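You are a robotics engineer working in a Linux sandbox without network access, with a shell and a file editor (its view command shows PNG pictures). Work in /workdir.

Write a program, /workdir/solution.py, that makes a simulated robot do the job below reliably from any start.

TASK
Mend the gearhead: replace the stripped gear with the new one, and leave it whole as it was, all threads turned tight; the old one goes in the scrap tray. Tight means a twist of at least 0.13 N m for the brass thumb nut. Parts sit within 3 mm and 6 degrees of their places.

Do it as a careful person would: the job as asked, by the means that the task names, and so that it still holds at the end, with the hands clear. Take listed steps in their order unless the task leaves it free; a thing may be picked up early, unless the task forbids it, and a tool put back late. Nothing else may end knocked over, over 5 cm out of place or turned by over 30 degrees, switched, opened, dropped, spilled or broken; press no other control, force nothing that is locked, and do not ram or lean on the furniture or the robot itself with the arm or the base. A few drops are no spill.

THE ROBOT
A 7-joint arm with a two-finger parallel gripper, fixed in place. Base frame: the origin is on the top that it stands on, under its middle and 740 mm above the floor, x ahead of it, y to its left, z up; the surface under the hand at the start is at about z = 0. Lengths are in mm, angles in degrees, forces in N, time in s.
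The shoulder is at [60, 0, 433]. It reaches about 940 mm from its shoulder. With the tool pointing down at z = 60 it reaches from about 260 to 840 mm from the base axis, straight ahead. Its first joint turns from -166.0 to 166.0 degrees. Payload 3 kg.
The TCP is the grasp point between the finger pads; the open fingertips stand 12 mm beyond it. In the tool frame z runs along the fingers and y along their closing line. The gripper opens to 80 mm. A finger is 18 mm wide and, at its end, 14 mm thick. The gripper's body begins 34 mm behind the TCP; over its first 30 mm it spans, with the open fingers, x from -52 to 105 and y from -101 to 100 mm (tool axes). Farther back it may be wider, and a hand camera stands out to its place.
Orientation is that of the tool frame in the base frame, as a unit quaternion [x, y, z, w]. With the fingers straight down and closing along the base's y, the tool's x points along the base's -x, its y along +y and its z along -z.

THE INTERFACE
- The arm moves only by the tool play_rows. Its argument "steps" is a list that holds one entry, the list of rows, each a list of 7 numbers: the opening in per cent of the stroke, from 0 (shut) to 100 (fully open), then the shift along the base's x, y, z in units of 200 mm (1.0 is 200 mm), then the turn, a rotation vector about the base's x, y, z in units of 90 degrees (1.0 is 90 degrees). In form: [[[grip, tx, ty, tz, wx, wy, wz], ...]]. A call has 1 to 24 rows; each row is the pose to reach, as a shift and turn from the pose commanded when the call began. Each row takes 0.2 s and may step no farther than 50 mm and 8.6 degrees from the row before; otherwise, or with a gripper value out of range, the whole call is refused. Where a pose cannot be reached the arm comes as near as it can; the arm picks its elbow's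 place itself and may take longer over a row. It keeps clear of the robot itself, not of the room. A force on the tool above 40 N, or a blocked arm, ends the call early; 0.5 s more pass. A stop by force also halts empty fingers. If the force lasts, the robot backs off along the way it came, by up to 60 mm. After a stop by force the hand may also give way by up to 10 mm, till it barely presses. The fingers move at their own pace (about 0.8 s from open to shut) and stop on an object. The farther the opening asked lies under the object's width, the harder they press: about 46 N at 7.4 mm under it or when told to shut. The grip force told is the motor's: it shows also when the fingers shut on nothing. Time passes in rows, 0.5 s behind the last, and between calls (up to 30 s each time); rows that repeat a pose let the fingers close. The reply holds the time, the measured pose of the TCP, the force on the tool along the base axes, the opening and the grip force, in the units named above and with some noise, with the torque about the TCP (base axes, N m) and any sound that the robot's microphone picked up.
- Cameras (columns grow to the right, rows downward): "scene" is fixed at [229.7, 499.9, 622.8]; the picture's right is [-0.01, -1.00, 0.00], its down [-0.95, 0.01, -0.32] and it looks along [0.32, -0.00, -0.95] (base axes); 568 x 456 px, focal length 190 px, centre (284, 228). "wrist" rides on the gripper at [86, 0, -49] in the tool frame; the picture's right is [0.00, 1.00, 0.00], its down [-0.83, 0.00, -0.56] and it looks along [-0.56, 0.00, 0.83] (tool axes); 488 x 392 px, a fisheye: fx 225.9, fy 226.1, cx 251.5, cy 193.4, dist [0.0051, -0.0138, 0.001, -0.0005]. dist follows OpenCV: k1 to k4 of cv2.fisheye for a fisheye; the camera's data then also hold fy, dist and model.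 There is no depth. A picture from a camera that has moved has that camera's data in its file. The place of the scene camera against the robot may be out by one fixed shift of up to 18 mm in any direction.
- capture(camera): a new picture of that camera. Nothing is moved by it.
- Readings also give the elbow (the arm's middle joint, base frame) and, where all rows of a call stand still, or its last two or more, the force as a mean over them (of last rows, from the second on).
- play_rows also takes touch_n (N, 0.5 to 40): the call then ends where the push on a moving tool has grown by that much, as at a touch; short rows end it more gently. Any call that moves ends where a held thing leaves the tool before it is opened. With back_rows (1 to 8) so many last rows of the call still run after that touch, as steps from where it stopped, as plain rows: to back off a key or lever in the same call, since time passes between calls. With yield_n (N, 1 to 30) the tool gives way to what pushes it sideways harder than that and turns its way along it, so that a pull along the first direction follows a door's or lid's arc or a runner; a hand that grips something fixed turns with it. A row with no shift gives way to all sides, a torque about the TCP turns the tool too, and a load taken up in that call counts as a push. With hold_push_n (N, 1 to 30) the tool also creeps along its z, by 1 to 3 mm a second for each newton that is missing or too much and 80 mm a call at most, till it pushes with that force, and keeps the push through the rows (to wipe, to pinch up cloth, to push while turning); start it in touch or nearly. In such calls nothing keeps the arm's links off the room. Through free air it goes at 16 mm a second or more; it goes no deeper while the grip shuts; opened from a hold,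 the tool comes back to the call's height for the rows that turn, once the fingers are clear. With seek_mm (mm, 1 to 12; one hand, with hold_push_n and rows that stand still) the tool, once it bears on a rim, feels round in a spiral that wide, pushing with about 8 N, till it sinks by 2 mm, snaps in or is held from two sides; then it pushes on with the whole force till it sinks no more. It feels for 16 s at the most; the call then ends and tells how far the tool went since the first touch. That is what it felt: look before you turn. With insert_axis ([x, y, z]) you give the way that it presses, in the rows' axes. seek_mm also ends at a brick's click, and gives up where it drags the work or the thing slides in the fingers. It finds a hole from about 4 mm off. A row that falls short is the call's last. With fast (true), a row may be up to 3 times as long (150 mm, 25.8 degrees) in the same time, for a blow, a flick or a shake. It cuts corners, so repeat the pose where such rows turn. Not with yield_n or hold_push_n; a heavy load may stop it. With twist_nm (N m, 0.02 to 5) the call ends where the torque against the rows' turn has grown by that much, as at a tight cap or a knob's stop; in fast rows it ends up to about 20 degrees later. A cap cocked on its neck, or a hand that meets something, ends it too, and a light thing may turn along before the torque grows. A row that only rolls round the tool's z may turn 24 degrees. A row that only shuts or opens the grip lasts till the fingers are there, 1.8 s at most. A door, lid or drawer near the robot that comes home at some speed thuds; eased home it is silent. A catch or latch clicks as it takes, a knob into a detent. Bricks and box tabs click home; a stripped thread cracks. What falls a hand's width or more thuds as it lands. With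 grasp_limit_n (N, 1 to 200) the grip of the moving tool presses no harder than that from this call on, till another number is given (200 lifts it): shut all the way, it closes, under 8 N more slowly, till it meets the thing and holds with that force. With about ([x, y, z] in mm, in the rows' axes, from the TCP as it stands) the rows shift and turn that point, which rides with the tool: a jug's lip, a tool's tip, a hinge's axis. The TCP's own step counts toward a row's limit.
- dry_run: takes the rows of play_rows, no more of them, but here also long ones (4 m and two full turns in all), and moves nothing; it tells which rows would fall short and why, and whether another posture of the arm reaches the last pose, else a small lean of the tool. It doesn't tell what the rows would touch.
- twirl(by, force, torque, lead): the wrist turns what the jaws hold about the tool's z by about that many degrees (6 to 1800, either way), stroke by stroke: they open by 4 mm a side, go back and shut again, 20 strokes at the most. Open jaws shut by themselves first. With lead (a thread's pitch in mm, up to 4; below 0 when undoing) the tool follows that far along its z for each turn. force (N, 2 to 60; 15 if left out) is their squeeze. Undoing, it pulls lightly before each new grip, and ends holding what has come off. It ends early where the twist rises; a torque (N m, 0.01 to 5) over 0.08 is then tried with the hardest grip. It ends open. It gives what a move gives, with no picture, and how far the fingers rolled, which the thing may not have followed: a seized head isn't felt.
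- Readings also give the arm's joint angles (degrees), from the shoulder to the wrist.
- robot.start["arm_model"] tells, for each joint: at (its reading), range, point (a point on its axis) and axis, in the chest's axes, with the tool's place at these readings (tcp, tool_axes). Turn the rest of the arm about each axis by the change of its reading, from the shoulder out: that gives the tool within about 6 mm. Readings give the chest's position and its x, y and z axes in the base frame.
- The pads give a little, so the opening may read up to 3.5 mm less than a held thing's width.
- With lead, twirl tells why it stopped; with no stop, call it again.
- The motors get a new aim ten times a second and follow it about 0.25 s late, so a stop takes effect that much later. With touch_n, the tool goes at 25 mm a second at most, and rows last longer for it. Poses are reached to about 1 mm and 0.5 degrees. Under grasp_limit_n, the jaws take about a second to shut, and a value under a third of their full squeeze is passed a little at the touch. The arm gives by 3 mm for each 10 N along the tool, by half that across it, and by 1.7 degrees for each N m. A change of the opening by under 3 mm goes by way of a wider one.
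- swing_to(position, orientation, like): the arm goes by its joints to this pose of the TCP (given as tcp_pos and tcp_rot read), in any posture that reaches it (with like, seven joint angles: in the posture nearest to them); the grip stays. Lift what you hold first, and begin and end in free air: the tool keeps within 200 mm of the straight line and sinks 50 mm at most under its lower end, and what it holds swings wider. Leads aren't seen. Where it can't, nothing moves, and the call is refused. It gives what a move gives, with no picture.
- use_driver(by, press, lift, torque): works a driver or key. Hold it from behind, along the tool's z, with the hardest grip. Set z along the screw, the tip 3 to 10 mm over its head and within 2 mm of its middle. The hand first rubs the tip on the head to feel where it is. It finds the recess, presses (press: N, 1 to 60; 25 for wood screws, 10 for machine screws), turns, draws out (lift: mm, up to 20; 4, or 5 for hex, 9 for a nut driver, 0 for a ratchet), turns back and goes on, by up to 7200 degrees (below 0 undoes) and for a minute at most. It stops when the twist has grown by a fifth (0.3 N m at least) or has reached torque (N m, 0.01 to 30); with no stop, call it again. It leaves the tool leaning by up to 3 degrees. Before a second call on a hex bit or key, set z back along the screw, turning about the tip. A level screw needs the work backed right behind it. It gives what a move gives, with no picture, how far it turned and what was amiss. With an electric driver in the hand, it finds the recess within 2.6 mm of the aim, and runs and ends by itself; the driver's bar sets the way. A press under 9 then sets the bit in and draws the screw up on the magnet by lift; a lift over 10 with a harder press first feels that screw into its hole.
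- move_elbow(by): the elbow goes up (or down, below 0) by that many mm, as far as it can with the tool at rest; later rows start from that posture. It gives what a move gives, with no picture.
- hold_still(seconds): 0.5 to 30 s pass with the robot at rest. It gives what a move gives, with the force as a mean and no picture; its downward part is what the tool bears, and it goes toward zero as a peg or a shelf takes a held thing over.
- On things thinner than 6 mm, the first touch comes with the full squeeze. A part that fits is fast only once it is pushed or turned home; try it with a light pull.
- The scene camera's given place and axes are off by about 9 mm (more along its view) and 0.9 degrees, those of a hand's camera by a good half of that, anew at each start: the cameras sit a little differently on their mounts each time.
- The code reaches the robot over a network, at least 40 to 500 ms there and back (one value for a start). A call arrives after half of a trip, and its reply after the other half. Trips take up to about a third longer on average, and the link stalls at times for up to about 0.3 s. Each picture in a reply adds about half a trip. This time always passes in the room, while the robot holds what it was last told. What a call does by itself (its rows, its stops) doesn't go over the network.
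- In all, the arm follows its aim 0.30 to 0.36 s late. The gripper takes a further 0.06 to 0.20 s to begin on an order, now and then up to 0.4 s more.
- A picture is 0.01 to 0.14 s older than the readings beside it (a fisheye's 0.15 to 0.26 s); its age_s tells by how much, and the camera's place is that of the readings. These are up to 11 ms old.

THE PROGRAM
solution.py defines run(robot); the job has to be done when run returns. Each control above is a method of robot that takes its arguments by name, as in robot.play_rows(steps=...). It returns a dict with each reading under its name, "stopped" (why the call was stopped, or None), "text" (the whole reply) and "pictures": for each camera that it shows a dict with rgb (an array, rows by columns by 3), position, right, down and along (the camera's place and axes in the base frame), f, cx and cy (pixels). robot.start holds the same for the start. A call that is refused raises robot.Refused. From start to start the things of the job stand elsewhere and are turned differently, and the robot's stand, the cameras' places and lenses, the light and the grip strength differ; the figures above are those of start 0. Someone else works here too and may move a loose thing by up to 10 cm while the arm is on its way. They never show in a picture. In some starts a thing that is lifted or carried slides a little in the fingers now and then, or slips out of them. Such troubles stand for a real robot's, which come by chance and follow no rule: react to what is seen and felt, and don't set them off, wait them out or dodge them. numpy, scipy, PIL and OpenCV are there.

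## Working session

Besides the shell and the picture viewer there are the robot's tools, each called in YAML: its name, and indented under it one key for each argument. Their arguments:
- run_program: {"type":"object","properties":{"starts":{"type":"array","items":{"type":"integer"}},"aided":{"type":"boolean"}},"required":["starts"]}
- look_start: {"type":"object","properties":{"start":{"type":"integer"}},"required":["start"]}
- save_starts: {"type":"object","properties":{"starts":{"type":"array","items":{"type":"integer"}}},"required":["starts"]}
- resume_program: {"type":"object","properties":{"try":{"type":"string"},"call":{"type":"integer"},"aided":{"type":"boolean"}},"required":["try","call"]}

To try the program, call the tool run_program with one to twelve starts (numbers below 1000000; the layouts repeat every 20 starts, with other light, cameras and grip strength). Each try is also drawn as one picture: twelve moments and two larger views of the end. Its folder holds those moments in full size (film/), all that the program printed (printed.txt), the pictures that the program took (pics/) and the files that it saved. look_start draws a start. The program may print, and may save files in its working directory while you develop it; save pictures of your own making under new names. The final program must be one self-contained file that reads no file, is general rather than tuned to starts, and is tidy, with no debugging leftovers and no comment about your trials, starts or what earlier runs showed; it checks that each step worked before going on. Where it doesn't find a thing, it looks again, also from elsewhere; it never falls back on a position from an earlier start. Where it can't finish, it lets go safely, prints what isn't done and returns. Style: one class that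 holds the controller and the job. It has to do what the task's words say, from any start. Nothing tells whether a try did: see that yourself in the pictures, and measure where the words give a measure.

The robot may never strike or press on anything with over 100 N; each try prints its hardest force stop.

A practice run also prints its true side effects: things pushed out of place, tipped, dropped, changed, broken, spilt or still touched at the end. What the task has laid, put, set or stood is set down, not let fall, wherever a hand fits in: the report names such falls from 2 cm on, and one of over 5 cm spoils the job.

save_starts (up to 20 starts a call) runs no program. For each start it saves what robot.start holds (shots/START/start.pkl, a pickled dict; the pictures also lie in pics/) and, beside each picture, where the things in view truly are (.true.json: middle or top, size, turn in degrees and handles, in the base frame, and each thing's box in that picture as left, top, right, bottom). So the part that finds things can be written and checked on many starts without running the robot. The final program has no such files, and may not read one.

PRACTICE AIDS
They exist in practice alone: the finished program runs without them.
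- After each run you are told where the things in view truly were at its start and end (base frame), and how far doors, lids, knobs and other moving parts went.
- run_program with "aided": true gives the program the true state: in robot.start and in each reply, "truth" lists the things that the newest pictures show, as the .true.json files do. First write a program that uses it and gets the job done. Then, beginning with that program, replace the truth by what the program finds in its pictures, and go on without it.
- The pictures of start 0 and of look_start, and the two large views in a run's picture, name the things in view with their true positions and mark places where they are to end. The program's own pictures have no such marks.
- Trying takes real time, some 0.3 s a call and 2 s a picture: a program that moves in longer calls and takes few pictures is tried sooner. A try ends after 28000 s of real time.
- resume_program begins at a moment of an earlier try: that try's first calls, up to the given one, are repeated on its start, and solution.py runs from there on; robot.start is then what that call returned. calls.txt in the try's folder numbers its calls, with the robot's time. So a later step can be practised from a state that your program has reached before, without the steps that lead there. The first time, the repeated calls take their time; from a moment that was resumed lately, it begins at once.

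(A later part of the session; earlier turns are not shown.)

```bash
        grasps, costs, leans = [], [], []
        for yaw in yaws:
            for first in LEANS:
                grasp = pointing_down(middle, yaw) @ lean(first)
                lowest = apply(grasp, finger_points(width))[:, 2].min()
                grasp = grasp @ level(z=min((lowest - floor - 3) / -grasp[2, 2], -2))
                tilts = np.array([tilt_of(pointing_down(middle, yaw) @ lean(last) @ inv(grasp) @ pose)
                                  for last in LEANS])
                outcome = np.min([rest + 2 * np.abs(tilts - rest) for rest in part["rests"]], axis=0)
                outcome = 4 * outcome + 0.3 * np.abs(LEANS)
                grasps.append(grasp)
                costs.append(outcome.min() + 0.3 * abs(first) + self.effort(grasp))
                leans.append(LEANS[outcome.argmin()])
        grasp = self.best_pose(grasps, costs, part, width + 14, 4)
        if grasp is None:
            raise RuntimeError(f"the {part['name']} lies where the hand cannot take it")
        LOG("stand_up", yaw_and_lean(grasp), self.room(grasp, self.obstacles(part), width + 14))
        self.grip(part, grasp, width)
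        self.move(raised(self.tool, 6) @ level(z=-HOVER), 10)
        self.park(next(last for each, last in zip(grasps, leans) if each is grasp))

    def poses_over(self, spot, floor, leaning=0.0):
        """Tool poses, one for each of many yaws, at which the held part rests on a floor at this spot."""
        poses = []
        for yaw in range(0, 360, 15):
            tool = pointing_down((0, 0, 0), yaw) @ lean(leaning)
            points = apply(tool @ self.hold, self.held["points"])
            poses.append(shifted(tool, np.r_[spot[:2] - points[:, :2].mean(axis=0), floor - points[:, 2].min()]))
        return poses

    def park(self, leaning=0.0):
        """Sets the held part down on a free spot of the table."""
        part = self.held
        for _ in range(8):
            spots = self.free_spots(part)
            if not len(spots):
                break
            poses = self.poses_over(spots[0], 0, leaning)
            goal = self.best_pose(poses, [self.effort(pose) for pose in poses], least=4 if leaning else 22)
            if goal is not None:
                self.travel(raised(goal, 70))
                view = self.check_hold()
                view["blockers"] = view["blockers"] + view["load"]
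                bare, count = layer([view], "bare", spots[0] + np.vstack([ring(radius, 0, 24) for radius in
                                                                           range(5, int(part["room"]) - 15, 8)]))
                LOG("park", spots[0], bare[count > 0].mean() if count.any() else None, count.mean())
                if (bare[count > 0] < 0.3).sum() < 0.25 * max(count.sum(), 20):
                    return self.set_down(0)
            self.taken.append((spots[0], 0))
        raise RuntimeError(f"there is no room for the {part['name']}")

    def set_down(self, floor):
        """Lowers the held part till it touches the floor under it, and lets go."""
        gap = apply(self.tool @ self.hold, self.held["points"])[:, 2].min() - floor
        self.move(raised(self.tool, 12 - gap), 30)
        self.creep(raised(self.tool, -17), 2.5, 2)
        LOG("set_down", apply(self.tool @ self.hold, self.held["points"])[:, 2].min() - floor)
        self.let_go()

    def seat(self, seat, mouth, twist):
        """Lowers the held part onto its pin or shaft, which it meets this far above the seat, and works it home.

        twist: the turns about the tool's z that let it past what else it meets on its way down.
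        """
        def gap():
            return (self.tool @ self.hold)[2, 3] - seat[2, 3]

        self.settle(raised(seat, mouth + 6) @ inv(self.hold))
        free = self.force
        for turn in twist:
            self.creep(raised(self.tool, -gap() - 3), 3, 2)
            LOG("seat", gap(), self.force - free)
            if gap() < 1.5:
                return
            if gap() > mouth - 3.5:
                self.play([self.tool] * 3, hold_push_n=6, seek_mm=4)
                LOG("seek", gap(), self.tool[:3, 3] - (seat @ inv(self.hold))[:3, 3])
                continue
            self.play([self.tool] * 3)
            ease = 0.15 * (self.force - free) * (1, 1, 0)
            self.play(steps_between(self.tool, shifted(self.tool, ease) @ level(yaw=turn), turn=2.5), hold_push_n=4)
            LOG("twist", turn, gap(), ease)
        if gap() >= 1.5:
            raise RuntimeError(f"the {self.held['name']} does not go home")

    # ------------------------------------------------------------ thumb nuts

    def over_stud(self, nut, z, roll):
        return self.at_roll(np.r_[nut["pose"][:2, 3], z], roll)

    def stroke(self, way, **options):
        """Grips, turns a nut by one stroke along its thread (1: off, -1: on), lets go and turns back."""
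        def row(opening, share):
            return [opening / 0.8, 0, 0, way * share * STROKE / 360 * PITCH / 200, 0, 0, way * share * STROKE / 90]

        shares = np.arange(1, 11) / 10
        rise = row(0, 1)[3]
        back = [[*row(NUT_OPENING, 1 - share)[:3], rise, *row(0, 1 - share)[4:]] for share in (0, *shares)]
        self.opening = NUT_OPENING
        return self.call([row(NUT_SQUEEZE, share) for share in (0, *shares)] + back, **options)

    def roll_to(self, goal):
        """Turns the open hand about its own axis."""
        turn = self.roll_of(self.tool) - self.roll_of(goal)
        count = int(abs(turn) / 23) + 1
        self.call([[self.opening / 0.8, 0, 0, 0, 0, 0, turn * index / count / 90] for index in range(1, count + 1)])
        self.settle(goal)

    def unscrew(self, nut):
        self.travel(self.over_stud(nut, NUT_GRIP_Z + HOVER, ROLL_OFF), NUT_OPENING + 4, nut)
        view = self.look()
        nut["pose"] = track([view], nut, nut["pose"], [2])[1] if nut.get("started") else nut["pose"]
        self.sighting(nut, [view])
        nut["started"] = True
        self.settle(self.over_stud(nut, self.tool[2, 3], ROLL_OFF))
        self.opening = NUT_OPENING
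        if self.creep(self.over_stud(nut, nut["pose"][2, 3] + NUT_GRIP_Z - NUT_SEAT_Z, ROLL_OFF), 8):
            raise RuntimeError("the fingers met something on their way to the thumb nut")
        for count in range(1, 19):
            if count % 3 == 1:
                self.settle(self.over_stud(nut, self.tool[2, 3], ROLL_OFF))
            if stopped := self.stroke(1):
                raise RuntimeError(stopped)
            nut["pose"] = raised(nut["pose"], STROKE / 360 * PITCH)
            if nut["pose"][2, 3] > NUT_SEAT_Z + THREAD:
                nut["pose"][2, 3] = NUT_SEAT_Z + THREAD
                self.settle(self.over_stud(nut, nut["pose"][2, 3] + nut["handle"][2, 3], ROLL_OFF))
                self.take(nut, nut["width"])
                if not self.creep(raised(self.tool, 12), 10, 2):
                    self.move(raised(self.tool, 20))
                    return
                self.held = None
                self.set_fingers(NUT_OPENING)
        raise RuntimeError("the thumb nut does not come off")

    def screw_on(self, nut):
        """Turns a nut that stands on its stud down till it is tight."""
        for count in range(18):
            z = max(NUT_GRIP_Z, NUT_GRIP_Z + THREAD - 1.5 - count * STROKE / 360 * PITCH) + STROKE / 360 * PITCH / 2
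            if count % 3 == 0 or z < NUT_GRIP_Z + 1:
                self.settle(self.over_stud(nut, z, ROLL_ON))
            if self.stroke(-1, twist_nm=SNUG):
                LOG("snug", count, self.twist, self.roll_of(self.tool))
                if self.tighten(nut):
                    return
        raise RuntimeError("the thumb nut does not get tight")

    def tighten(self, nut):
        """Turns on slowly till the wrist feels the full twist. Tells whether it did."""
        self.set_fingers(NUT_OPENING)
        self.roll_to(self.over_stud(nut, NUT_GRIP_Z, ROLL_ON))
        self.set_fingers(NUT_SQUEEZE)
        slack = self.mean_twist()
        for _ in range(3):
            self.play(steps_between(self.tool, self.tool @ level(yaw=60), turn=3), twist_nm=TIGHT)
            twist = self.mean_twist() - slack
            LOG("tighten", twist, slack, self.roll_of(self.tool))
            if twist > 0.8 * TIGHT:
                break
        self.set_fingers(NUT_OPENING)
        if twist <= 0.8 * TIGHT:
            self.roll_to(self.over_stud(nut, NUT_GRIP_Z, ROLL_ON))
        return twist > 0.8 * TIGHT

    def mean_twist(self):
        twists = []
        for _ in range(3):
            self.read(self.robot.hold_still(seconds=0.5))
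            twists.append(self.twist)
        return np.mean(twists)

    # ------------------------------------------------------------ the steps

    def on_gearhead(self, part):
        return part["pose"] is not None and part["pose"][2, 3] > 50

    def remove_nut(self, nut):
        if self.on_gearhead(nut):
            self.unscrew(nut)
            self.park()
        else:
            self.locate(nut)

    def remove_cover(self):
        cover = self.cover
        if not self.on_gearhead(cover):
            return self.locate(cover)
        grasps = self.grasps_along_axis(cover)
        self.grip(cover, min(grasps, key=lambda grasp: abs(self.roll_of(grasp) + 45)), cover["width"])
        self.head = raised(cover["pose"], -RIM_Z)
        if self.creep(raised(self.tool, 50), 15, 5):
            raise RuntimeError("the cover sticks")
        self.move(raised(self.tool, 45), 20)
        self.park()

    def gear_grasp(self, pose):
        """The tool on the hub of a gear in the case, with the camera's side toward the shaft."""
        return pointing_down(apply(pose, (0, 0, self.new_gear["handle"][2, 3])), heading(self.head[:, 0]))

    def gear_in_case(self, gear):
        """Measures a gear on the pin from two sides. Gives its likeness and pose."""
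        seat = self.head @ level(PIN_X, 0, GEAR_SEAT_Z)
        views = []
        for ahead, aside in ((-35, 45), (-35, -45)):
            self.travel(raised(self.gear_grasp(seat), 85) @ level(ahead, aside))
            views.append(self.look())
        score, pose = max((track(views, gear, raised(seat, up), (0, 1, 2)) for up in (0, 11)),
                          key=lambda result: result[0])
        LOG("gear_in_case", score, (inv(seat) @ pose)[:3, 3])
        return score, pose, views

    def scrap_old_gear(self):
        gear = self.old_gear
        if gear["pose"] is None or self.on_gearhead(gear):
            score, pose, views = self.gear_in_case(gear)
            if score < 0.35:
                raise RuntimeError("the stripped gear is not to be seen on its pin")
            gear["pose"] = track(views, gear, raised(pose, GEAR_SEAT_Z - pose[2, 3]))[1]
            self.pin = gear["pose"]
            self.grip(gear, self.gear_grasp(gear["pose"]), gear["width"], sight=False)
            if self.creep(raised(self.tool, 38), 15, 5):
                raise RuntimeError("the stripped gear sticks")
            self.move(raised(self.tool, 50), 20)
        else:
            self.fetch(gear)
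        self.find_tray()
        poses = self.poses_over(self.tray["pose"][:3, 3], 4)
        goal = self.best_pose(poses, [self.effort(pose) for pose in poses])
        if goal is None:
            raise RuntimeError("the hand cannot get into the tray")
        self.travel(raised(goal, 90))
        self.check_hold()
        self.set_down(4)

    def find_tray(self):
        self.sweep = []
        for point in self.leads_to(self.tray):
            view = self.look_at(point, height=210)
            score, pose = self.matches([view], self.tray, point, 140, 1)[0]
            LOG("tray", score, pose[:2, 3])
            if score > 0.5:
                self.tray["pose"] = pose
                return
        raise RuntimeError("the scrap tray is not to be seen")

    def align_hold(self):
        """A round part has no yaw of its own, so it is given the tool's."""
        turn = heading((inv(DOWN) @ self.hold)[:, 0])
        self.hold, self.hold_seen = self.hold @ level(yaw=-turn), self.hold_seen @ level(yaw=-turn)

    def fit_new_gear(self):
        gear = self.new_gear
        self.fetch(gear)
        self.align_hold()
        seat = level(*self.pin[:3, 3], heading(self.head[:, 0]))
        self.travel(raised(seat, 105) @ inv(self.hold))
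        self.check_hold()
        self.move(raised(seat, PIN_TOP_Z - GEAR_SEAT_Z + 10) @ inv(self.hold), 20)
        self.seat(seat, PIN_TOP_Z - GEAR_SEAT_Z, (8, 8, -16, -16, 24, 16, -30, -20, 30, 20))
        self.let_go()
        score, gear["pose"], _ = self.gear_in_case(gear)
        if score < 0.35 or gear["pose"][2, 3] > GEAR_SEAT_Z + 4:
            raise RuntimeError("the new gear is not home")

    def fit_cover(self):
        cover = self.cover
        self.locate(cover)
        seat = raised(self.head, RIM_Z)
        grasps = self.grasps_along_axis(cover)
        costs = [abs(self.roll_of(seat @ inv(cover["pose"]) @ grasp) + 45) for grasp in grasps]
        grasp = self.best_pose(grasps, costs, cover, cover["width"] + 14, 9)
        if grasp is None:
            raise RuntimeError("the cover lies where the hand cannot take it")
        self.grip(cover, grasp, cover["width"])
        self.move(raised(self.tool, HOVER), 15)
        self.travel(raised(seat, 95) @ inv(self.hold))
        self.check_hold()
        self.settle(raised(seat, 80) @ inv(self.hold))
        self.move(raised(seat, 48) @ inv(self.hold), 15)
        self.seat(seat, 38, (1.5, -3, 4.5, -6, 3, 0))
        self.let_go()
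        self.check_cover()

    def check_cover(self):
        views = [self.look()]
        self.travel(raised(self.tool, 40) @ level(-30, 40))
        views.append(self.look())
        share, pose = fit(views, self.cover, raised(self.head, RIM_Z), range(6), (6, 4, 2, 2))
        LOG("cover", share, (inv(self.head) @ pose)[:3, 3], turn_of(inv(self.head) @ pose))
        if share < 0.5 or abs(pose[2, 3] - RIM_Z) > 1.5 or tilt_of(pose) > 1.5:
            raise RuntimeError("the cover is not home")
        self.cover["pose"] = fit(views, self.cover, raised(self.head, RIM_Z), (0, 1, 5), (3, 2, 2))[1]
        self.head = raised(self.cover["pose"], -RIM_Z)

    def fit_nut(self, nut):
        self.fetch(nut)
        self.align_hold()
        stud = apply(self.head, (*nut["stud"], NUT_SEAT_Z + THREAD))
        seat = self.at_roll(stud, ROLL_ON) @ DOWN
        self.travel(raised(seat, 40) @ inv(self.hold))
        self.check_hold()
        self.move(raised(seat, 12) @ inv(self.hold), 20)
        self.seat(seat, STUD_TOP_Z - stud[2], (20, -20, 20, -20))
        nut["pose"] = level(*stud)
        self.held = None
        self.set_fingers(NUT_OPENING)
        self.screw_on(nut)
        self.move(raised(self.tool, HOVER), 20)
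        views = [self.look()]
        self.move(self.tool @ level(-60, 0, -20))
        views.append(self.look())
        score, nut["pose"] = track(views, nut, raised(level(*stud), -THREAD), (0, 1, 2))
        LOG("nut", score, (inv(self.head) @ nut["pose"])[:3, 3])
        if score < 0.35 or nut["pose"][2, 3] > NUT_SEAT_Z + 1.5:
            raise RuntimeError("the thumb nut is not down")

    def recover(self):
        """After a failed step: takes the hand clear, and sets down what it holds."""
        if not self.held and self.width < 24:
            self.set_fingers(30)
        self.creep(raised(self.tool, 45), 20, 5)
        if self.held:
            self.park()

    def run(self):
        first, second = self.nuts
        steps = [("find the gearhead", self.find_gearhead),
                 ("take off the first thumb nut", lambda: self.remove_nut(first)),
                 ("take off the second thumb nut", lambda: self.remove_nut(second)),
                 ("take off the cover", self.remove_cover),
                 ("put the stripped gear in the scrap tray", self.scrap_old_gear),
                 ("fit the new gear", self.fit_new_gear),
                 ("put the cover back", self.fit_cover),
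                 ("tighten the first thumb nut", lambda: self.fit_nut(first)),
                 ("tighten the second thumb nut", lambda: self.fit_nut(second))]
        while steps and self.attempt(*steps[0]):
            steps.pop(0)
        self.retire()
        print("Not done: " + "; ".join(name for name, _ in steps) if steps else "The gearhead is mended.")

    def attempt(self, name, step):
        for count in range(3):
            try:
                if count:
                    self.recover()
                LOG("STEP", name)
                step()
                return True
            except (RuntimeError, self.robot.Refused) as trouble:
                print(f"Trying to {name}: {trouble}.")
                LOG("TROUBLE", trouble)
        return False

    def retire(self):
        try:
            if self.held:
                self.recover()
            self.move(raised(self.tool, max(SAFE_Z - self.tool[2, 3], 0)))
        except (RuntimeError, self.robot.Refused) as trouble:
            print(f"Taking the hand clear: {trouble}.")


def run(robot):
    Mender(robot).run()
E
python3 - <<'E'
p='/workdir/src/p2_things.py'; s=open(p).read()
s=s.replace('''WRIST_BACK, WRIST_OFFSET''','''CAMERA_AT = (86.0, 0.0, -49.0)
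WRIST_BACK, WRIST_OFFSET''')
s=s.replace('''# ---------------------------------------------------------------- the hand''','''# ---------------------------------------------------------------- how the work is done

SAFE_Z, HOVER = 330.0, 32.0
LEANS = np.arange(-50, 21, 5)
PITCH, THREAD = 1.0, 6.9
STROKE, ROLL_OFF, ROLL_ON = 239.0, 70.0, -169.0
NUT_GRIP_Z, NUT_OPENING, NUT_SQUEEZE = 166.5, 27.0, 12.0
SNUG, TIGHT = 0.1, 0.22


# ---------------------------------------------------------------- the hand''')
open(p,'w').write(s)
E
cat > dev/shim.py <<'E'


# ---- development shim
import pickle, time, traceback
DBG=[]
_LOG=open('log.txt','w'); _S={'t':0,'n':0,'pic':0}; _P=[]
np.set_printoptions(precision=2,suppress=True,linewidth=250)
def LOG(*a):
    print('[%d %.0fs p%d]'%(_S['n'],_S['t'],_S['pic']-1),*['%.3f'%x if isinstance(x,(float,np.floating)) else x for x in a],file=_LOG,flush=True)
class _Spy:
    def __init__(s,r): s._r=r; s.start=r.start; s.Refused=r.Refused; s.calls=open('trace.txt','w')
    def __getattr__(s,n):
        def f(**k):
            o=getattr(s._r,n)(**k); _S['n']+=1
            if o.get('time_s'): _S['t']=o['time_s']
            if n=='capture':
                m=_S['m']; _S['pic']+=1
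                _P.append(dict(pic=o['pictures'][k['camera']],tool=m.tool,width=m.width,mount=m.mount.copy(),tint=m.tint,head=m.head,hold=m.hold,held=m.held and m.held['name'],truth=o.get('truth')))
                tr=[(t['name'][:11],t['centre'],t['tilt']) for t in o.get('truth') or [] if 'centre' in t and norm(np.array(t['centre'])-m.tool[:3,3])<190 and any(w in t['name'] for w in('gear','nut'))]
                print(_S['n'],'pic',_S['pic']-1,tr,file=s.calls,flush=True)
            elif 'tcp_pos' in o:
                T=frame(o['tcp_pos'],Rotation.from_quat(o['tcp_rot']).as_rotvec(degrees=True)); y,w=yaw_and_lean(T)
                print(_S['n'],n[:5],len(k['steps'][0]) if 'steps' in k else '',{a:b for a,b in k.items() if a!='steps'} or '','t',o['time_s'],o['tcp_pos'],'yaw %.1f'%y,w[:2].round(1),'F',o.get('mean force',o['ft_force']),'Tz',o['torque'][2],'w',o['width'],o['gripper_force'],'j',[round(x) for x in o['joint angles']],(o['stopped'] or '')[:90],''.join(l for l in o['text'].split('\n') if l.startswith(('sound','heard'))),file=s.calls,flush=True)
                extra=set(o)-_S.setdefault('keys',set())
                if extra: _S['keys']|=extra; print('   newkeys',{a:str(o[a])[:200] for a in extra if _S['n']>1 and a not in('truth','pictures')},file=s.calls,flush=True)
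            return o
        return f
def run(robot):
    m=_S['m']=Mender(_Spy(robot)); t0=time.time()
    try: (globals().get('HOOK') or Mender.run)(m)
    except Exception: traceback.print_exc()
    finally: pickle.dump(_P,open('log.pkl','wb')); print('sim %.0f s, real %.0f s, cpu %.0f'%(_S['t'],time.time()-t0,time.process_time()))
E
cat > build.sh <<'E'
#!/bin/sh
cd /workdir; cat src/p1_*.py src/p2_*.py src/p3_*.py src/p4_*.py dev/shim.py $1 > solution.py; python3 -m py_compile solution.py
E
chmod +x build.sh; ./build.sh; python3 - <<'E'
import sys; sys.path.insert(0,'/workdir/dev')
from lib import *
T=pointing_down((0,0,0),0)@lean(-40); print(apply(T,CAMERA_AT),T[:3,2],yaw_and_lean(T))
E
```

```text
[ 97.38   0.   -17.74] [-0.64  0.   -0.77] (np.float64(0.0), array([ 0., 40.,  0.]))
```

```bash
cd /workdir && sed -i 's/LEANS = np.arange(-50, 21, 5)/LEANS = np.arange(-20, 51, 5)/' src/p2_things.py && ./build.sh && python3 -m pyflakes solution.py 2>/dev/null
```

```text
(no output)
```

run_program:
  starts: [0]
  aided: true

```text
start 0: the program ran to its end; ended at 397 s after 168 calls; force stops 0; side effects: none; picture: runs/011_start0/film.png
truly, at the start (base frame, mm): steel output gear middle [270.0, 457.0, 134.0], turned -90.0 degrees; new gear middle [509.0, 240.0, 17.0], turned -29.0 degrees; gearhead cover middle [270.0, 480.0, 130.0], turned -90.0 degrees; brass thumb nut middle [297.0, 536.0, 153.0], turned -90.0 degrees; brass thumb nut middle [243.0, 424.0, 153.0], turned -90.0 degrees; scrap tray top [310.0, 730.0, 4.0], turned -90.0 degrees; gearhead case middle [270.0, 480.0, 83.0], turned -90.0 degrees; mounting block middle [90.0, 620.0, 10.0], turned -77.0 degrees; leaflet middle [483.0, 536.0, 133.0], turned -90.0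 degrees; scrap tray middle [310.0, 730.0, 20.0], turned -90.0 degrees
truly, at the end (base frame, mm): steel output gear middle [270.0, 457.0, 134.0], turned -90.0 degrees; new gear middle [509.0, 240.0, 17.0], turned -29.0 degrees; gearhead cover middle [-25.0, 381.0, 24.0], turned -60.0 degrees; brass thumb nut middle [81.0, 456.0, 12.0], turned -42.0 degrees; brass thumb nut middle [50.0, 530.0, 12.0], turned -42.0 degrees; stripped gear middle [-10.0, 605.0, 17.0], turned 6.0 degrees; scrap tray top [310.0, 730.0, 4.0], turned -90.0 degrees; mounting block middle [90.0, 620.0, 10.0], turned -77.0 degrees; gearhead case middle [270.0, 480.0, 83.0], turned -90.0 degrees
Trying to put the stripped gear in the scrap tray: the hand cannot get into the tray.
Trying to put the stripped gear in the scrap tray: the hand cannot get into the tray.
Trying to put the stripped gear in the scrap tray: the hand cannot get into the tray.
Not done: put the stripped gear in the scrap tray; fit the new gear; put the cover back; tighten the first thumb nut; tighten the second thumb nut
sim 397 s, real 573 s, cpu 31
```

```bash
cd /workdir; cat runs/011_start0/log.txt; sed -n 1,60p runs/011_start0/trace.txt | cut -c1-230
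```

```text
[0 0s p-1] STEP find the gearhead
[14 34s p5] STEP take off the first thumb nut
[16 42s p6] sighting thumb nut 0.579 [296.31 536.29 141.  ] [-0.5  0.   0. ]
[40 124s p7] hold thumb nut 0.650 [1. 1. 0.]
[44 132s p8] hold thumb nut 0.742 [0.5  0.38 0.  ]
[44 132s p8] slide thumb nut [-0.5  -0.   -0.62] [-0.  0.  0.]
[44 132s p8] park [ 79.69 455.35   0.  ] 1.000 1.000
[46 136s p8] set_down 0.915
[48 139s p8] STEP take off the second thumb nut
[50 143s p9] sighting thumb nut 0.592 [242.33 424.53 141.  ] [-0.25  0.12  0.  ]
[74 225s p10] hold thumb nut 0.609 [1.12 0.   2.25]
[78 233s p11] hold thumb nut 0.821 [-0.12  1.5  -1.12]
[78 233s p11] slide thumb nut [-1.25  0.    1.43] [-0.   -3.38  0.  ]
[78 233s p11] park [ 49.69 530.35   0.  ] 0.900 1.000
[80 238s p11] set_down -0.932
[82 241s p11] STEP take off the cover
[85 249s p12] sighting cover 0.912 [269.57 480.71 106.  ] [-0.13  0.36  0.  ]
[96 268s p14] slide cover [-0.07  0.11 -0.22] [0.09 0.1  0.09]
[96 268s p14] park [-25.43 380.71   0.  ] 0.750 0.362
[98 273s p14] set_down 0.521
[100 276s p14] STEP put the stripped gear in the scrap tray
[104 283s p16] gear_in_case 0.543 [-1.    0.5  -1.88]
[112 296s p17] hold stripped gear 0.206 [ 0.   -2.25 -3.  ]
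[116 304s p18] tray 0.879 [309.69 731.68]
[116 304s p18] TROUBLE the hand cannot get into the tray
[119 311s p19] hold stripped gear 0.891 [-1.88  1.62 -6.  ]
[119 311s p19] slide stripped gear [-1.99  0.    3.87] [ 0. -3.  0.]
[119 311s p19] park [-10.43 605.71   0.  ] 0.928 0.993
[121 316s p19] set_down -4.009
[123 320s p19] STEP put the stripped gear in the scrap tray
[127 324s p21] locate stripped gear 0.748 [-11.18 605.13   0.  ] 0.000 [(np.float64(0.748), 0), (np.float64(0.733), 180), (np.float64(0.584), 139), (np.float64(0.584), 139)]
[129 328s p22] sighting stripped gear 0.729 [-11.06 605.26   0.  ] [0.12 0.12 0.  ]
[136 338s p23] hold stripped gear 0.723 [-1.    2.25 -3.75]
[139 344s p24] tray 0.883 [309.69 731.68]
[139 344s p24] TROUBLE the hand cannot get into the tray
[142 351s p25] hold stripped gear 0.887 [-1.25  0.75 -3.38]
[142 351s p25] slide stripped gear [-0.26  0.   -1.51] [0.   0.37 0.  ]
[142 351s p25] park [-10.43 605.71   0.  ] 0.896 0.993
[144 356s p25] set_down 1.421
[146 359s p25] STEP put the stripped gear in the scrap tray
[150 364s p27] locate stripped gear 0.751 [ -9.96 606.7    0.  ] 0.000 [(np.float64(0.751), 0), (np.float64(0.736), 180), (np.float64(0.588), 139), (np.float64(0.581), 42)]
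[152 367s p28] sighting stripped gear 0.730 [ -9.84 606.7    0.  ] [0.12 0.   0.  ]
[157 375s p29] hold stripped gear 0.737 [-0.75  2.12 -4.88]
[160 380s p30] tray 0.883 [309.69 731.68]
[160 380s p30] TROUBLE the hand cannot get into the tray
[163 387s p31] hold stripped gear 0.895 [-1.38  0.88 -3.  ]
[163 387s p31] slide stripped gear [-0.69  0.   -1.27] [-0.    1.87 -0.  ]
[163 387s p31] park [-10.43 605.71   0.  ] 0.912 1.000
[165 392s p31] set_down 0.588
1 play_ 5  t 5.6 [246.5, 474.1, 328.0] yaw -164.5 [-0.   0.1] F [0.82, -0.28, -0.31] Tz 0.03 w 79.6 0.1 j [73, 2, -5, 133, 0, 45, 53]  
   newkeys {}
2 pic 0 [('brass thumb', [243.0, 424.0, 153.0], 0)]
3 play_ 16  t 10.7 [223.3, 412.7, 332.3] yaw -58.3 [0.1 0.2] F [0.18, -0.07, 0.07] Tz -0.02 w 79.6 0.1 j [78, -10, -10, 145, -2, 44, -52]  
4 pic 1 [('brass thumb', [243.0, 424.0, 153.0], 0)]
5 play_ 16  t 15.2 [236.8, 546.9, 329.5] yaw 46.4 [0.1 0.3] F [-0.03, 0.23, 0.0] Tz 0.01 w 79.6 0.1 j [76, 11, -4, 120, 1, 49, -155]  
6 pic 2 [('brass thumb', [297.0, 536.0, 153.0], 0)]
7 play_ 6  t 21.9 [300.4, 452.1, 229.8] yaw 46.4 [ 0.1 -0.3] F [0.52, -0.33, -0.26] Tz 0.03 w 79.6 0.0 j [72, 14, -10, 135, 4, 31, -167]  
8 pic 3 [('steel outpu', [270.0, 457.0, 134.0], 0), ('gearhead co', [270.0, 480.0, 130.0], 0), ('brass thumb', [297.0, 536.0, 153.0], 0), ('brass thumb', [243.0, 424.0, 153.0], 0), ('gearhead ca', [270.0, 480.0, 83.0], 0)]
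9 play_ 16  t 26.4 [303.3, 501.2, 230.4] yaw -58.3 [0.2 0. ] F [-0.13, 0.05, 0.41] Tz 0.0 w 79.6 0.0 j [89, 21, -24, 126, 15, 36, -68]  
10 pic 4 [('steel outpu', [270.0, 457.0, 134.0], 0), ('gearhead co', [270.0, 480.0, 130.0], 0), ('brass thumb', [297.0, 536.0, 153.0], 0), ('brass thumb', [243.0, 424.0, 153.0], 0), ('gearhead ca', [270.0, 480.0, 83.0], 0)]
11 play_ 16  t 30.9 [269.5, 479.3, 230.4] yaw -163.6 [ 0.2 -0.1] F [0.3, 0.06, -0.06] Tz 0.0 w 79.6 0.1 j [111, 21, -43, 132, 25, 35, 32]  
12 move_  {'by': 200} t 32.3 [269.7, 479.1, 230.0] yaw -163.4 [ 0.1 -0.2] F [-0.1, 0.4, -0.7] Tz -0.01 w 79.6 0.1 j [104, 18, -36, 132, 20, 34, 36]  
   newkeys {'out of reach, approached as far as the arm can': 'row 1'}
13 play_ 2  t 33.5 [269.7, 480.4, 230.1] yaw -164.1 [0.2 0.5] F [-0.2, -0.3, 0.3] Tz -0.02 w 79.6 0.1 j [104, 19, -36, 132, 20, 34, 36]  
14 pic 5 [('steel outpu', [270.0, 457.0, 134.0], 0), ('gearhead co', [270.0, 480.0, 130.0], 0), ('brass thumb', [297.0, 536.0, 153.0], 0), ('brass thumb', [243.0, 424.0, 153.0], 0), ('gearhead ca', [270.0, 480.0, 83.0], 0)]
15 play_ 7  t 41.9 [298.2, 534.6, 198.9] yaw 176.4 [-0.2 -0.1] F [0.41, 0.58, -0.55] Tz -0.02 w 31.4 0.0 j [99, 32, -33, 118, 28, 38, 51]  
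16 pic 6 [('steel outpu', [270.0, 457.0, 134.0], 0), ('gearhead co', [270.0, 480.0, 130.0], 0), ('brass thumb', [297.0, 536.0, 153.0], 0), ('brass thumb', [243.0, 424.0, 153.0], 0), ('gearhead ca', [270.0, 480.0, 83.0], 0)]
17 play_ 2  t 43.6 [296.0, 536.7, 199.0] yaw 176.0 [-0.2 -0.1] F [0.2, 0.0, -0.3] Tz -0.01 w 31.4 0.1 j [99, 32, -33, 118, 28, 38, 52]  
18 play_ 2  t 44.9 [296.0, 536.6, 199.1] yaw 176.4 [ 0.3 -0. ] F [-0.2, 0.7, -0.5] Tz -0.02 w 31.4 0.0 j [99, 32, -33, 118, 28, 37, 51]  
19 play_ 9 {'touch_n': 8} t 47.5 [295.6, 538.5, 165.5] yaw 176.0 [-0.3 -0.1] F [-0.6, 0.3, 0.0] Tz 0.0 w 26.9 0.1 j [97, 36, -30, 117, 30, 35, 50]  
20 play_ 2  t 48.8 [296.1, 536.5, 165.9] yaw 176.4 [0.2 0.3] F [1.0, -1.1, -1.3] Tz 0.0 w 26.9 0.1 j [96, 36, -29, 117, 31, 35, 49]  
21 play_ 2  t 50.1 [295.9, 535.7, 165.1] yaw 176.4 [ 0.2 -0.2] F [0.3, -0.2, 0.0] Tz -0.01 w 26.9 0.1 j [97, 36, -30, 118, 30, 34, 50]  
22 play_ 22  t 55.8 [296.8, 535.0, 165.7] yaw 175.9 [ 0.2 -0.2] F [-0.3, 0.5, 0.1] Tz 0.01 w 27.2 0.0 j [97, 36, -30, 118, 31, 34, 50]  
23 play_ 22  t 61.7 [297.1, 535.0, 166.8] yaw 176.0 [ 0.1 -0.1] F [0.0, 0.5, 0.1] Tz -0.02 w 27.6 0.0 j [97, 35, -30, 118, 30, 34, 50]  
24 play_ 22  t 68.0 [296.1, 535.4, 167.7] yaw 175.9 [-0.  -0.1] F [0.0, -0.8, -0.6] Tz 0.02 w 27.0 0.0 j [98, 36, -31, 118, 31, 35, 50]  
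25 play_ 2  t 69.3 [296.3, 535.2, 167.7] yaw 176.7 [-0.  -0.2] F [-0.6, 0.5, -0.1] Tz -0.04 w 27.0 0.1 j [98, 36, -31, 118, 31, 35, 49]  
26 play_ 2  t 70.5 [296.5, 537.2, 167.5] yaw 176.1 [0.  0.3] F [0.2, 0.3, 0.5] Tz -0.01 w 27.0 0.0 j [97, 36, -30, 117, 31, 35, 49]  
27 play_ 22  t 76.4 [296.9, 537.1, 167.7] yaw 175.9 [0.  0.3] F [-0.4, -0.1, 0.2] Tz 0.03 w 27.5 0.1 j [97, 36, -30, 117, 31, 35, 50]  
28 play_ 22  t 82.1 [297.1, 537.4, 168.1] yaw 175.6 [0.  0.3] F [0.2, 0.2, 0.3] Tz 0.0 w 27.1 0.0 j [96, 35, -30, 117, 30, 35, 50]  
29 play_ 22  t 88.0 [296.8, 537.3, 168.9] yaw 175.6 [0.  0.3] F [0.9, 0.4, 0.1] Tz -0.02 w 26.5 0.1 j [97, 36, -31, 117, 31, 36, 50]  
30 play_ 2  t 89.2 [296.8, 536.3, 169.0] yaw 176.4 [-0.1 -0.1] F [-1.0, 0.3, -0.3] Tz 0.04 w 26.5 0.1 j [98, 36, -31, 117, 31, 35, 49]  
31 play_ 2  t 90.5 [296.8, 536.3, 169.0] yaw 176.4 [-0.1 -0.1] F [-0.3, 0.2, 0.6] Tz -0.01 w 26.5 0.1 j [98, 36, -31, 117, 31, 35, 49]  
32 play_ 22  t 96.5 [296.2, 536.8, 170.6] yaw 176.1 [0.2 0.1] F [0.1, 0.2, -0.2] Tz 0.0 w 27.5 0.1 j [98, 35, -31, 118, 31, 35, 50]  
33 play_ 22  t 102.2 [296.5, 535.9, 171.3] yaw 176.0 [0.2 0.1] F [-0.7, 0.5, -1.0] Tz 0.01 w 27.0 0.0 j [97, 35, -30, 118, 30, 35, 50]  
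34 play_ 22  t 107.9 [296.3, 536.3, 171.7] yaw 176.1 [0.2 0.1] F [0.6, 0.0, 0.7] Tz 0.04 w 27.5 0.0 j [97, 35, -30, 118, 31, 35, 50]  
35 play_ 22  t 113.6 [295.3, 535.0, 172.7] yaw 176.2 [-0. -0.] F [-0.1, -1.5, -1.1] Tz 0.03 w 26.8 0.0 j [98, 35, -31, 118, 30, 35, 50]  
36 play_ 22  t 119.4 [295.6, 535.5, 172.3] yaw 176.1 [ 0.2 -0.1] F [-0.3, 0.3, 0.5] Tz 0.01 w 27.1 0.1 j [98, 35, -31, 118, 31, 35, 50]  
37 play_ 2  t 120.6 [297.1, 537.1, 173.2] yaw 176.4 [-0.3 -0.1] F [-0.4, 0.2, 0.2] Tz -0.02 w 27.1 0.0 j [98, 35, -31, 117, 30, 36, 50]  
38 play_ 2  t 121.9 [296.1, 535.8, 173.2] yaw 176.3 [0.2 0.3] F [0.0, 0.6, 0.5] Tz -0.02 w 27.1 0.2 j [98, 35, -31, 118, 31, 36, 49]  
39 play_ 3 {'grasp_limit_n': 200} t 123.8 [296.1, 535.9, 173.3] yaw 176.4 [0.2 0.3] F [-0.11, 0.41, 0.09] Tz -0.01 w 18.3 46.1 j [98, 35, -31, 118, 31, 36, 49]  
40 pic 7 [('steel outpu', [270.0, 457.0, 134.0], 0), ('gearhead co', [270.0, 480.0, 130.0], 0), ('brass thumb', [296.0, 536.0, 159.0], 0), ('brass thumb', [243.0, 424.0, 153.0], 0), ('gearhead ca', [270.0, 480.0, 83.0], 0)]
41 play_ 7 {'touch_n': 10} t 126.5 [295.3, 536.2, 185.6] yaw 176.4 [0.2 0.3] F [0.5, 0.0, -0.4] Tz 0.0 w 18.3 46.4 j [98, 33, -32, 118, 30, 37, 50]  
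42 play_ 2  t 127.8 [295.4, 536.2, 205.9] yaw 176.4 [0.1 0.3] F [-1.1, 0.0, -0.5] Tz 0.02 w 18.3 45.9 j [99, 31, -33, 118, 28, 38, 51]  
43 play_ 11  t 131.6 [79.4, 456.2, 93.4] yaw -150.1 [-0.1 -0.3] F [-0.01, 0.45, -1.04] Tz 0.02 w 18.3 45.3 j [106, 31, -13, 140, 32, 12, 34]  
44 pic 8 [('brass thumb', [80.0, 457.0, 79.0], 1), ('brass thumb', [243.0, 424.0, 153.0], 0)]
45 play_ 3  t 133.6 [79.9, 456.8, 38.4] yaw -150.2 [-0.1 -0.3] F [0.2, -0.5, -0.4] Tz -0.01 w 18.3 45.8 j [100, 40, -6, 135, 35, 6, 31]  
46 play_ 9 {'touch_n': 2.5} t 136.1 [80.5, 455.7, 26.4] yaw -150.2 [-0.1 -0.3] F [0.0, -0.2, -0.4] Tz -0.02 w 18.3 46.1 j [98, 42, -4, 134, 35, 5, 30] stopped in row 9: the force on the tool changed by as much as was asked; the co
   newkeys {'stopped in row 9': "the force on the tool changed by as much as was asked; the commanded pose now lies on the row's line, as far along as the tool got"}
47 play_ 3  t 137.7 [80.5, 455.6, 26.4] yaw -150.2 [-0.1 -0.3] F [0.0, 0.13, 0.05] Tz 0.05 w 32.4 0.1 j [98, 42, -4, 134, 35, 5, 30]  
48 play_ 3  t 139.2 [78.9, 455.0, 59.0] yaw -150.2 [-0.1 -0.3] F [0.7, -1.0, -0.1] Tz 0.01 w 32.4 0.0 j [102, 37, -8, 137, 34, 8, 32]  
49 play_ 13  t 142.9 [242.4, 425.5, 197.1] yaw 176.8 [ 0.3 -0. ] F [0.38, 0.61, -0.5] Tz -0.02 w 31.6 0.0 j [107, 16, -36, 144, 23, 25, 54]  
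50 pic 9 [('steel outpu', [270.0, 457.0, 134.0], 0), ('gearhead co', [270.0, 480.0, 130.0], 0), ('brass thumb', [243.0, 424.0, 153.0], 0), ('gearhead ca', [270.0, 480.0, 83.0], 0)]
51 play_ 2  t 144.6 [243.6, 424.6, 197.1] yaw 176.8 [-0.2  0. ] F [0.5, -1.7, -0.5] Tz 0.01 w 31.6 0.1 j [107, 16, -37, 144, 22, 26, 54]  
52 play_ 2  t 145.9 [242.0, 424.0, 197.4] yaw 176.8 [ 0.3 -0. ] F [0.0, 0.4, -0.1] Tz -0.01 w 31.6 0.0 j [107, 16, -36, 144, 23, 25, 54]  
53 play_ 8 {'touch_n': 8} t 148.4 [243.1, 424.1, 167.0] yaw 176.7 [-0.2  0.1] F [-0.5, -1.0, 0.8] Tz 0.02 w 27.1 0.1 j [102, 21, -31, 143, 29, 22, 49]  
54 play_ 2  t 149.7 [242.2, 424.1, 167.1] yaw 176.7 [-0.2  0.1] F [0.5, 0.4, 1.1] Tz 0.0 w 27.1 0.1 j [102, 21, -31, 143, 29, 22, 49]  
55 play_ 2  t 151.0 [241.6, 425.0, 167.1] yaw 176.7 [0.3 0.1] F [0.2, 0.5, 0.6] Tz 0.02 w 27.1 0.0 j [102, 21, -30, 143, 30, 22, 49]  
56 play_ 22  t 156.9 [242.0, 424.8, 168.6] yaw 176.6 [ 0.5 -0.1] F [-0.1, 0.2, -0.3] Tz 0.0 w 26.8 0.1 j [103, 21, -32, 143, 30, 22, 49]  
57 play_ 22  t 162.8 [241.6, 425.8, 168.6] yaw 176.6 [ 0.5 -0.2] F [-0.8, -0.3, -1.4] Tz -0.01 w 27.3 0.0 j [103, 20, -31, 143, 29, 22, 49]  
```

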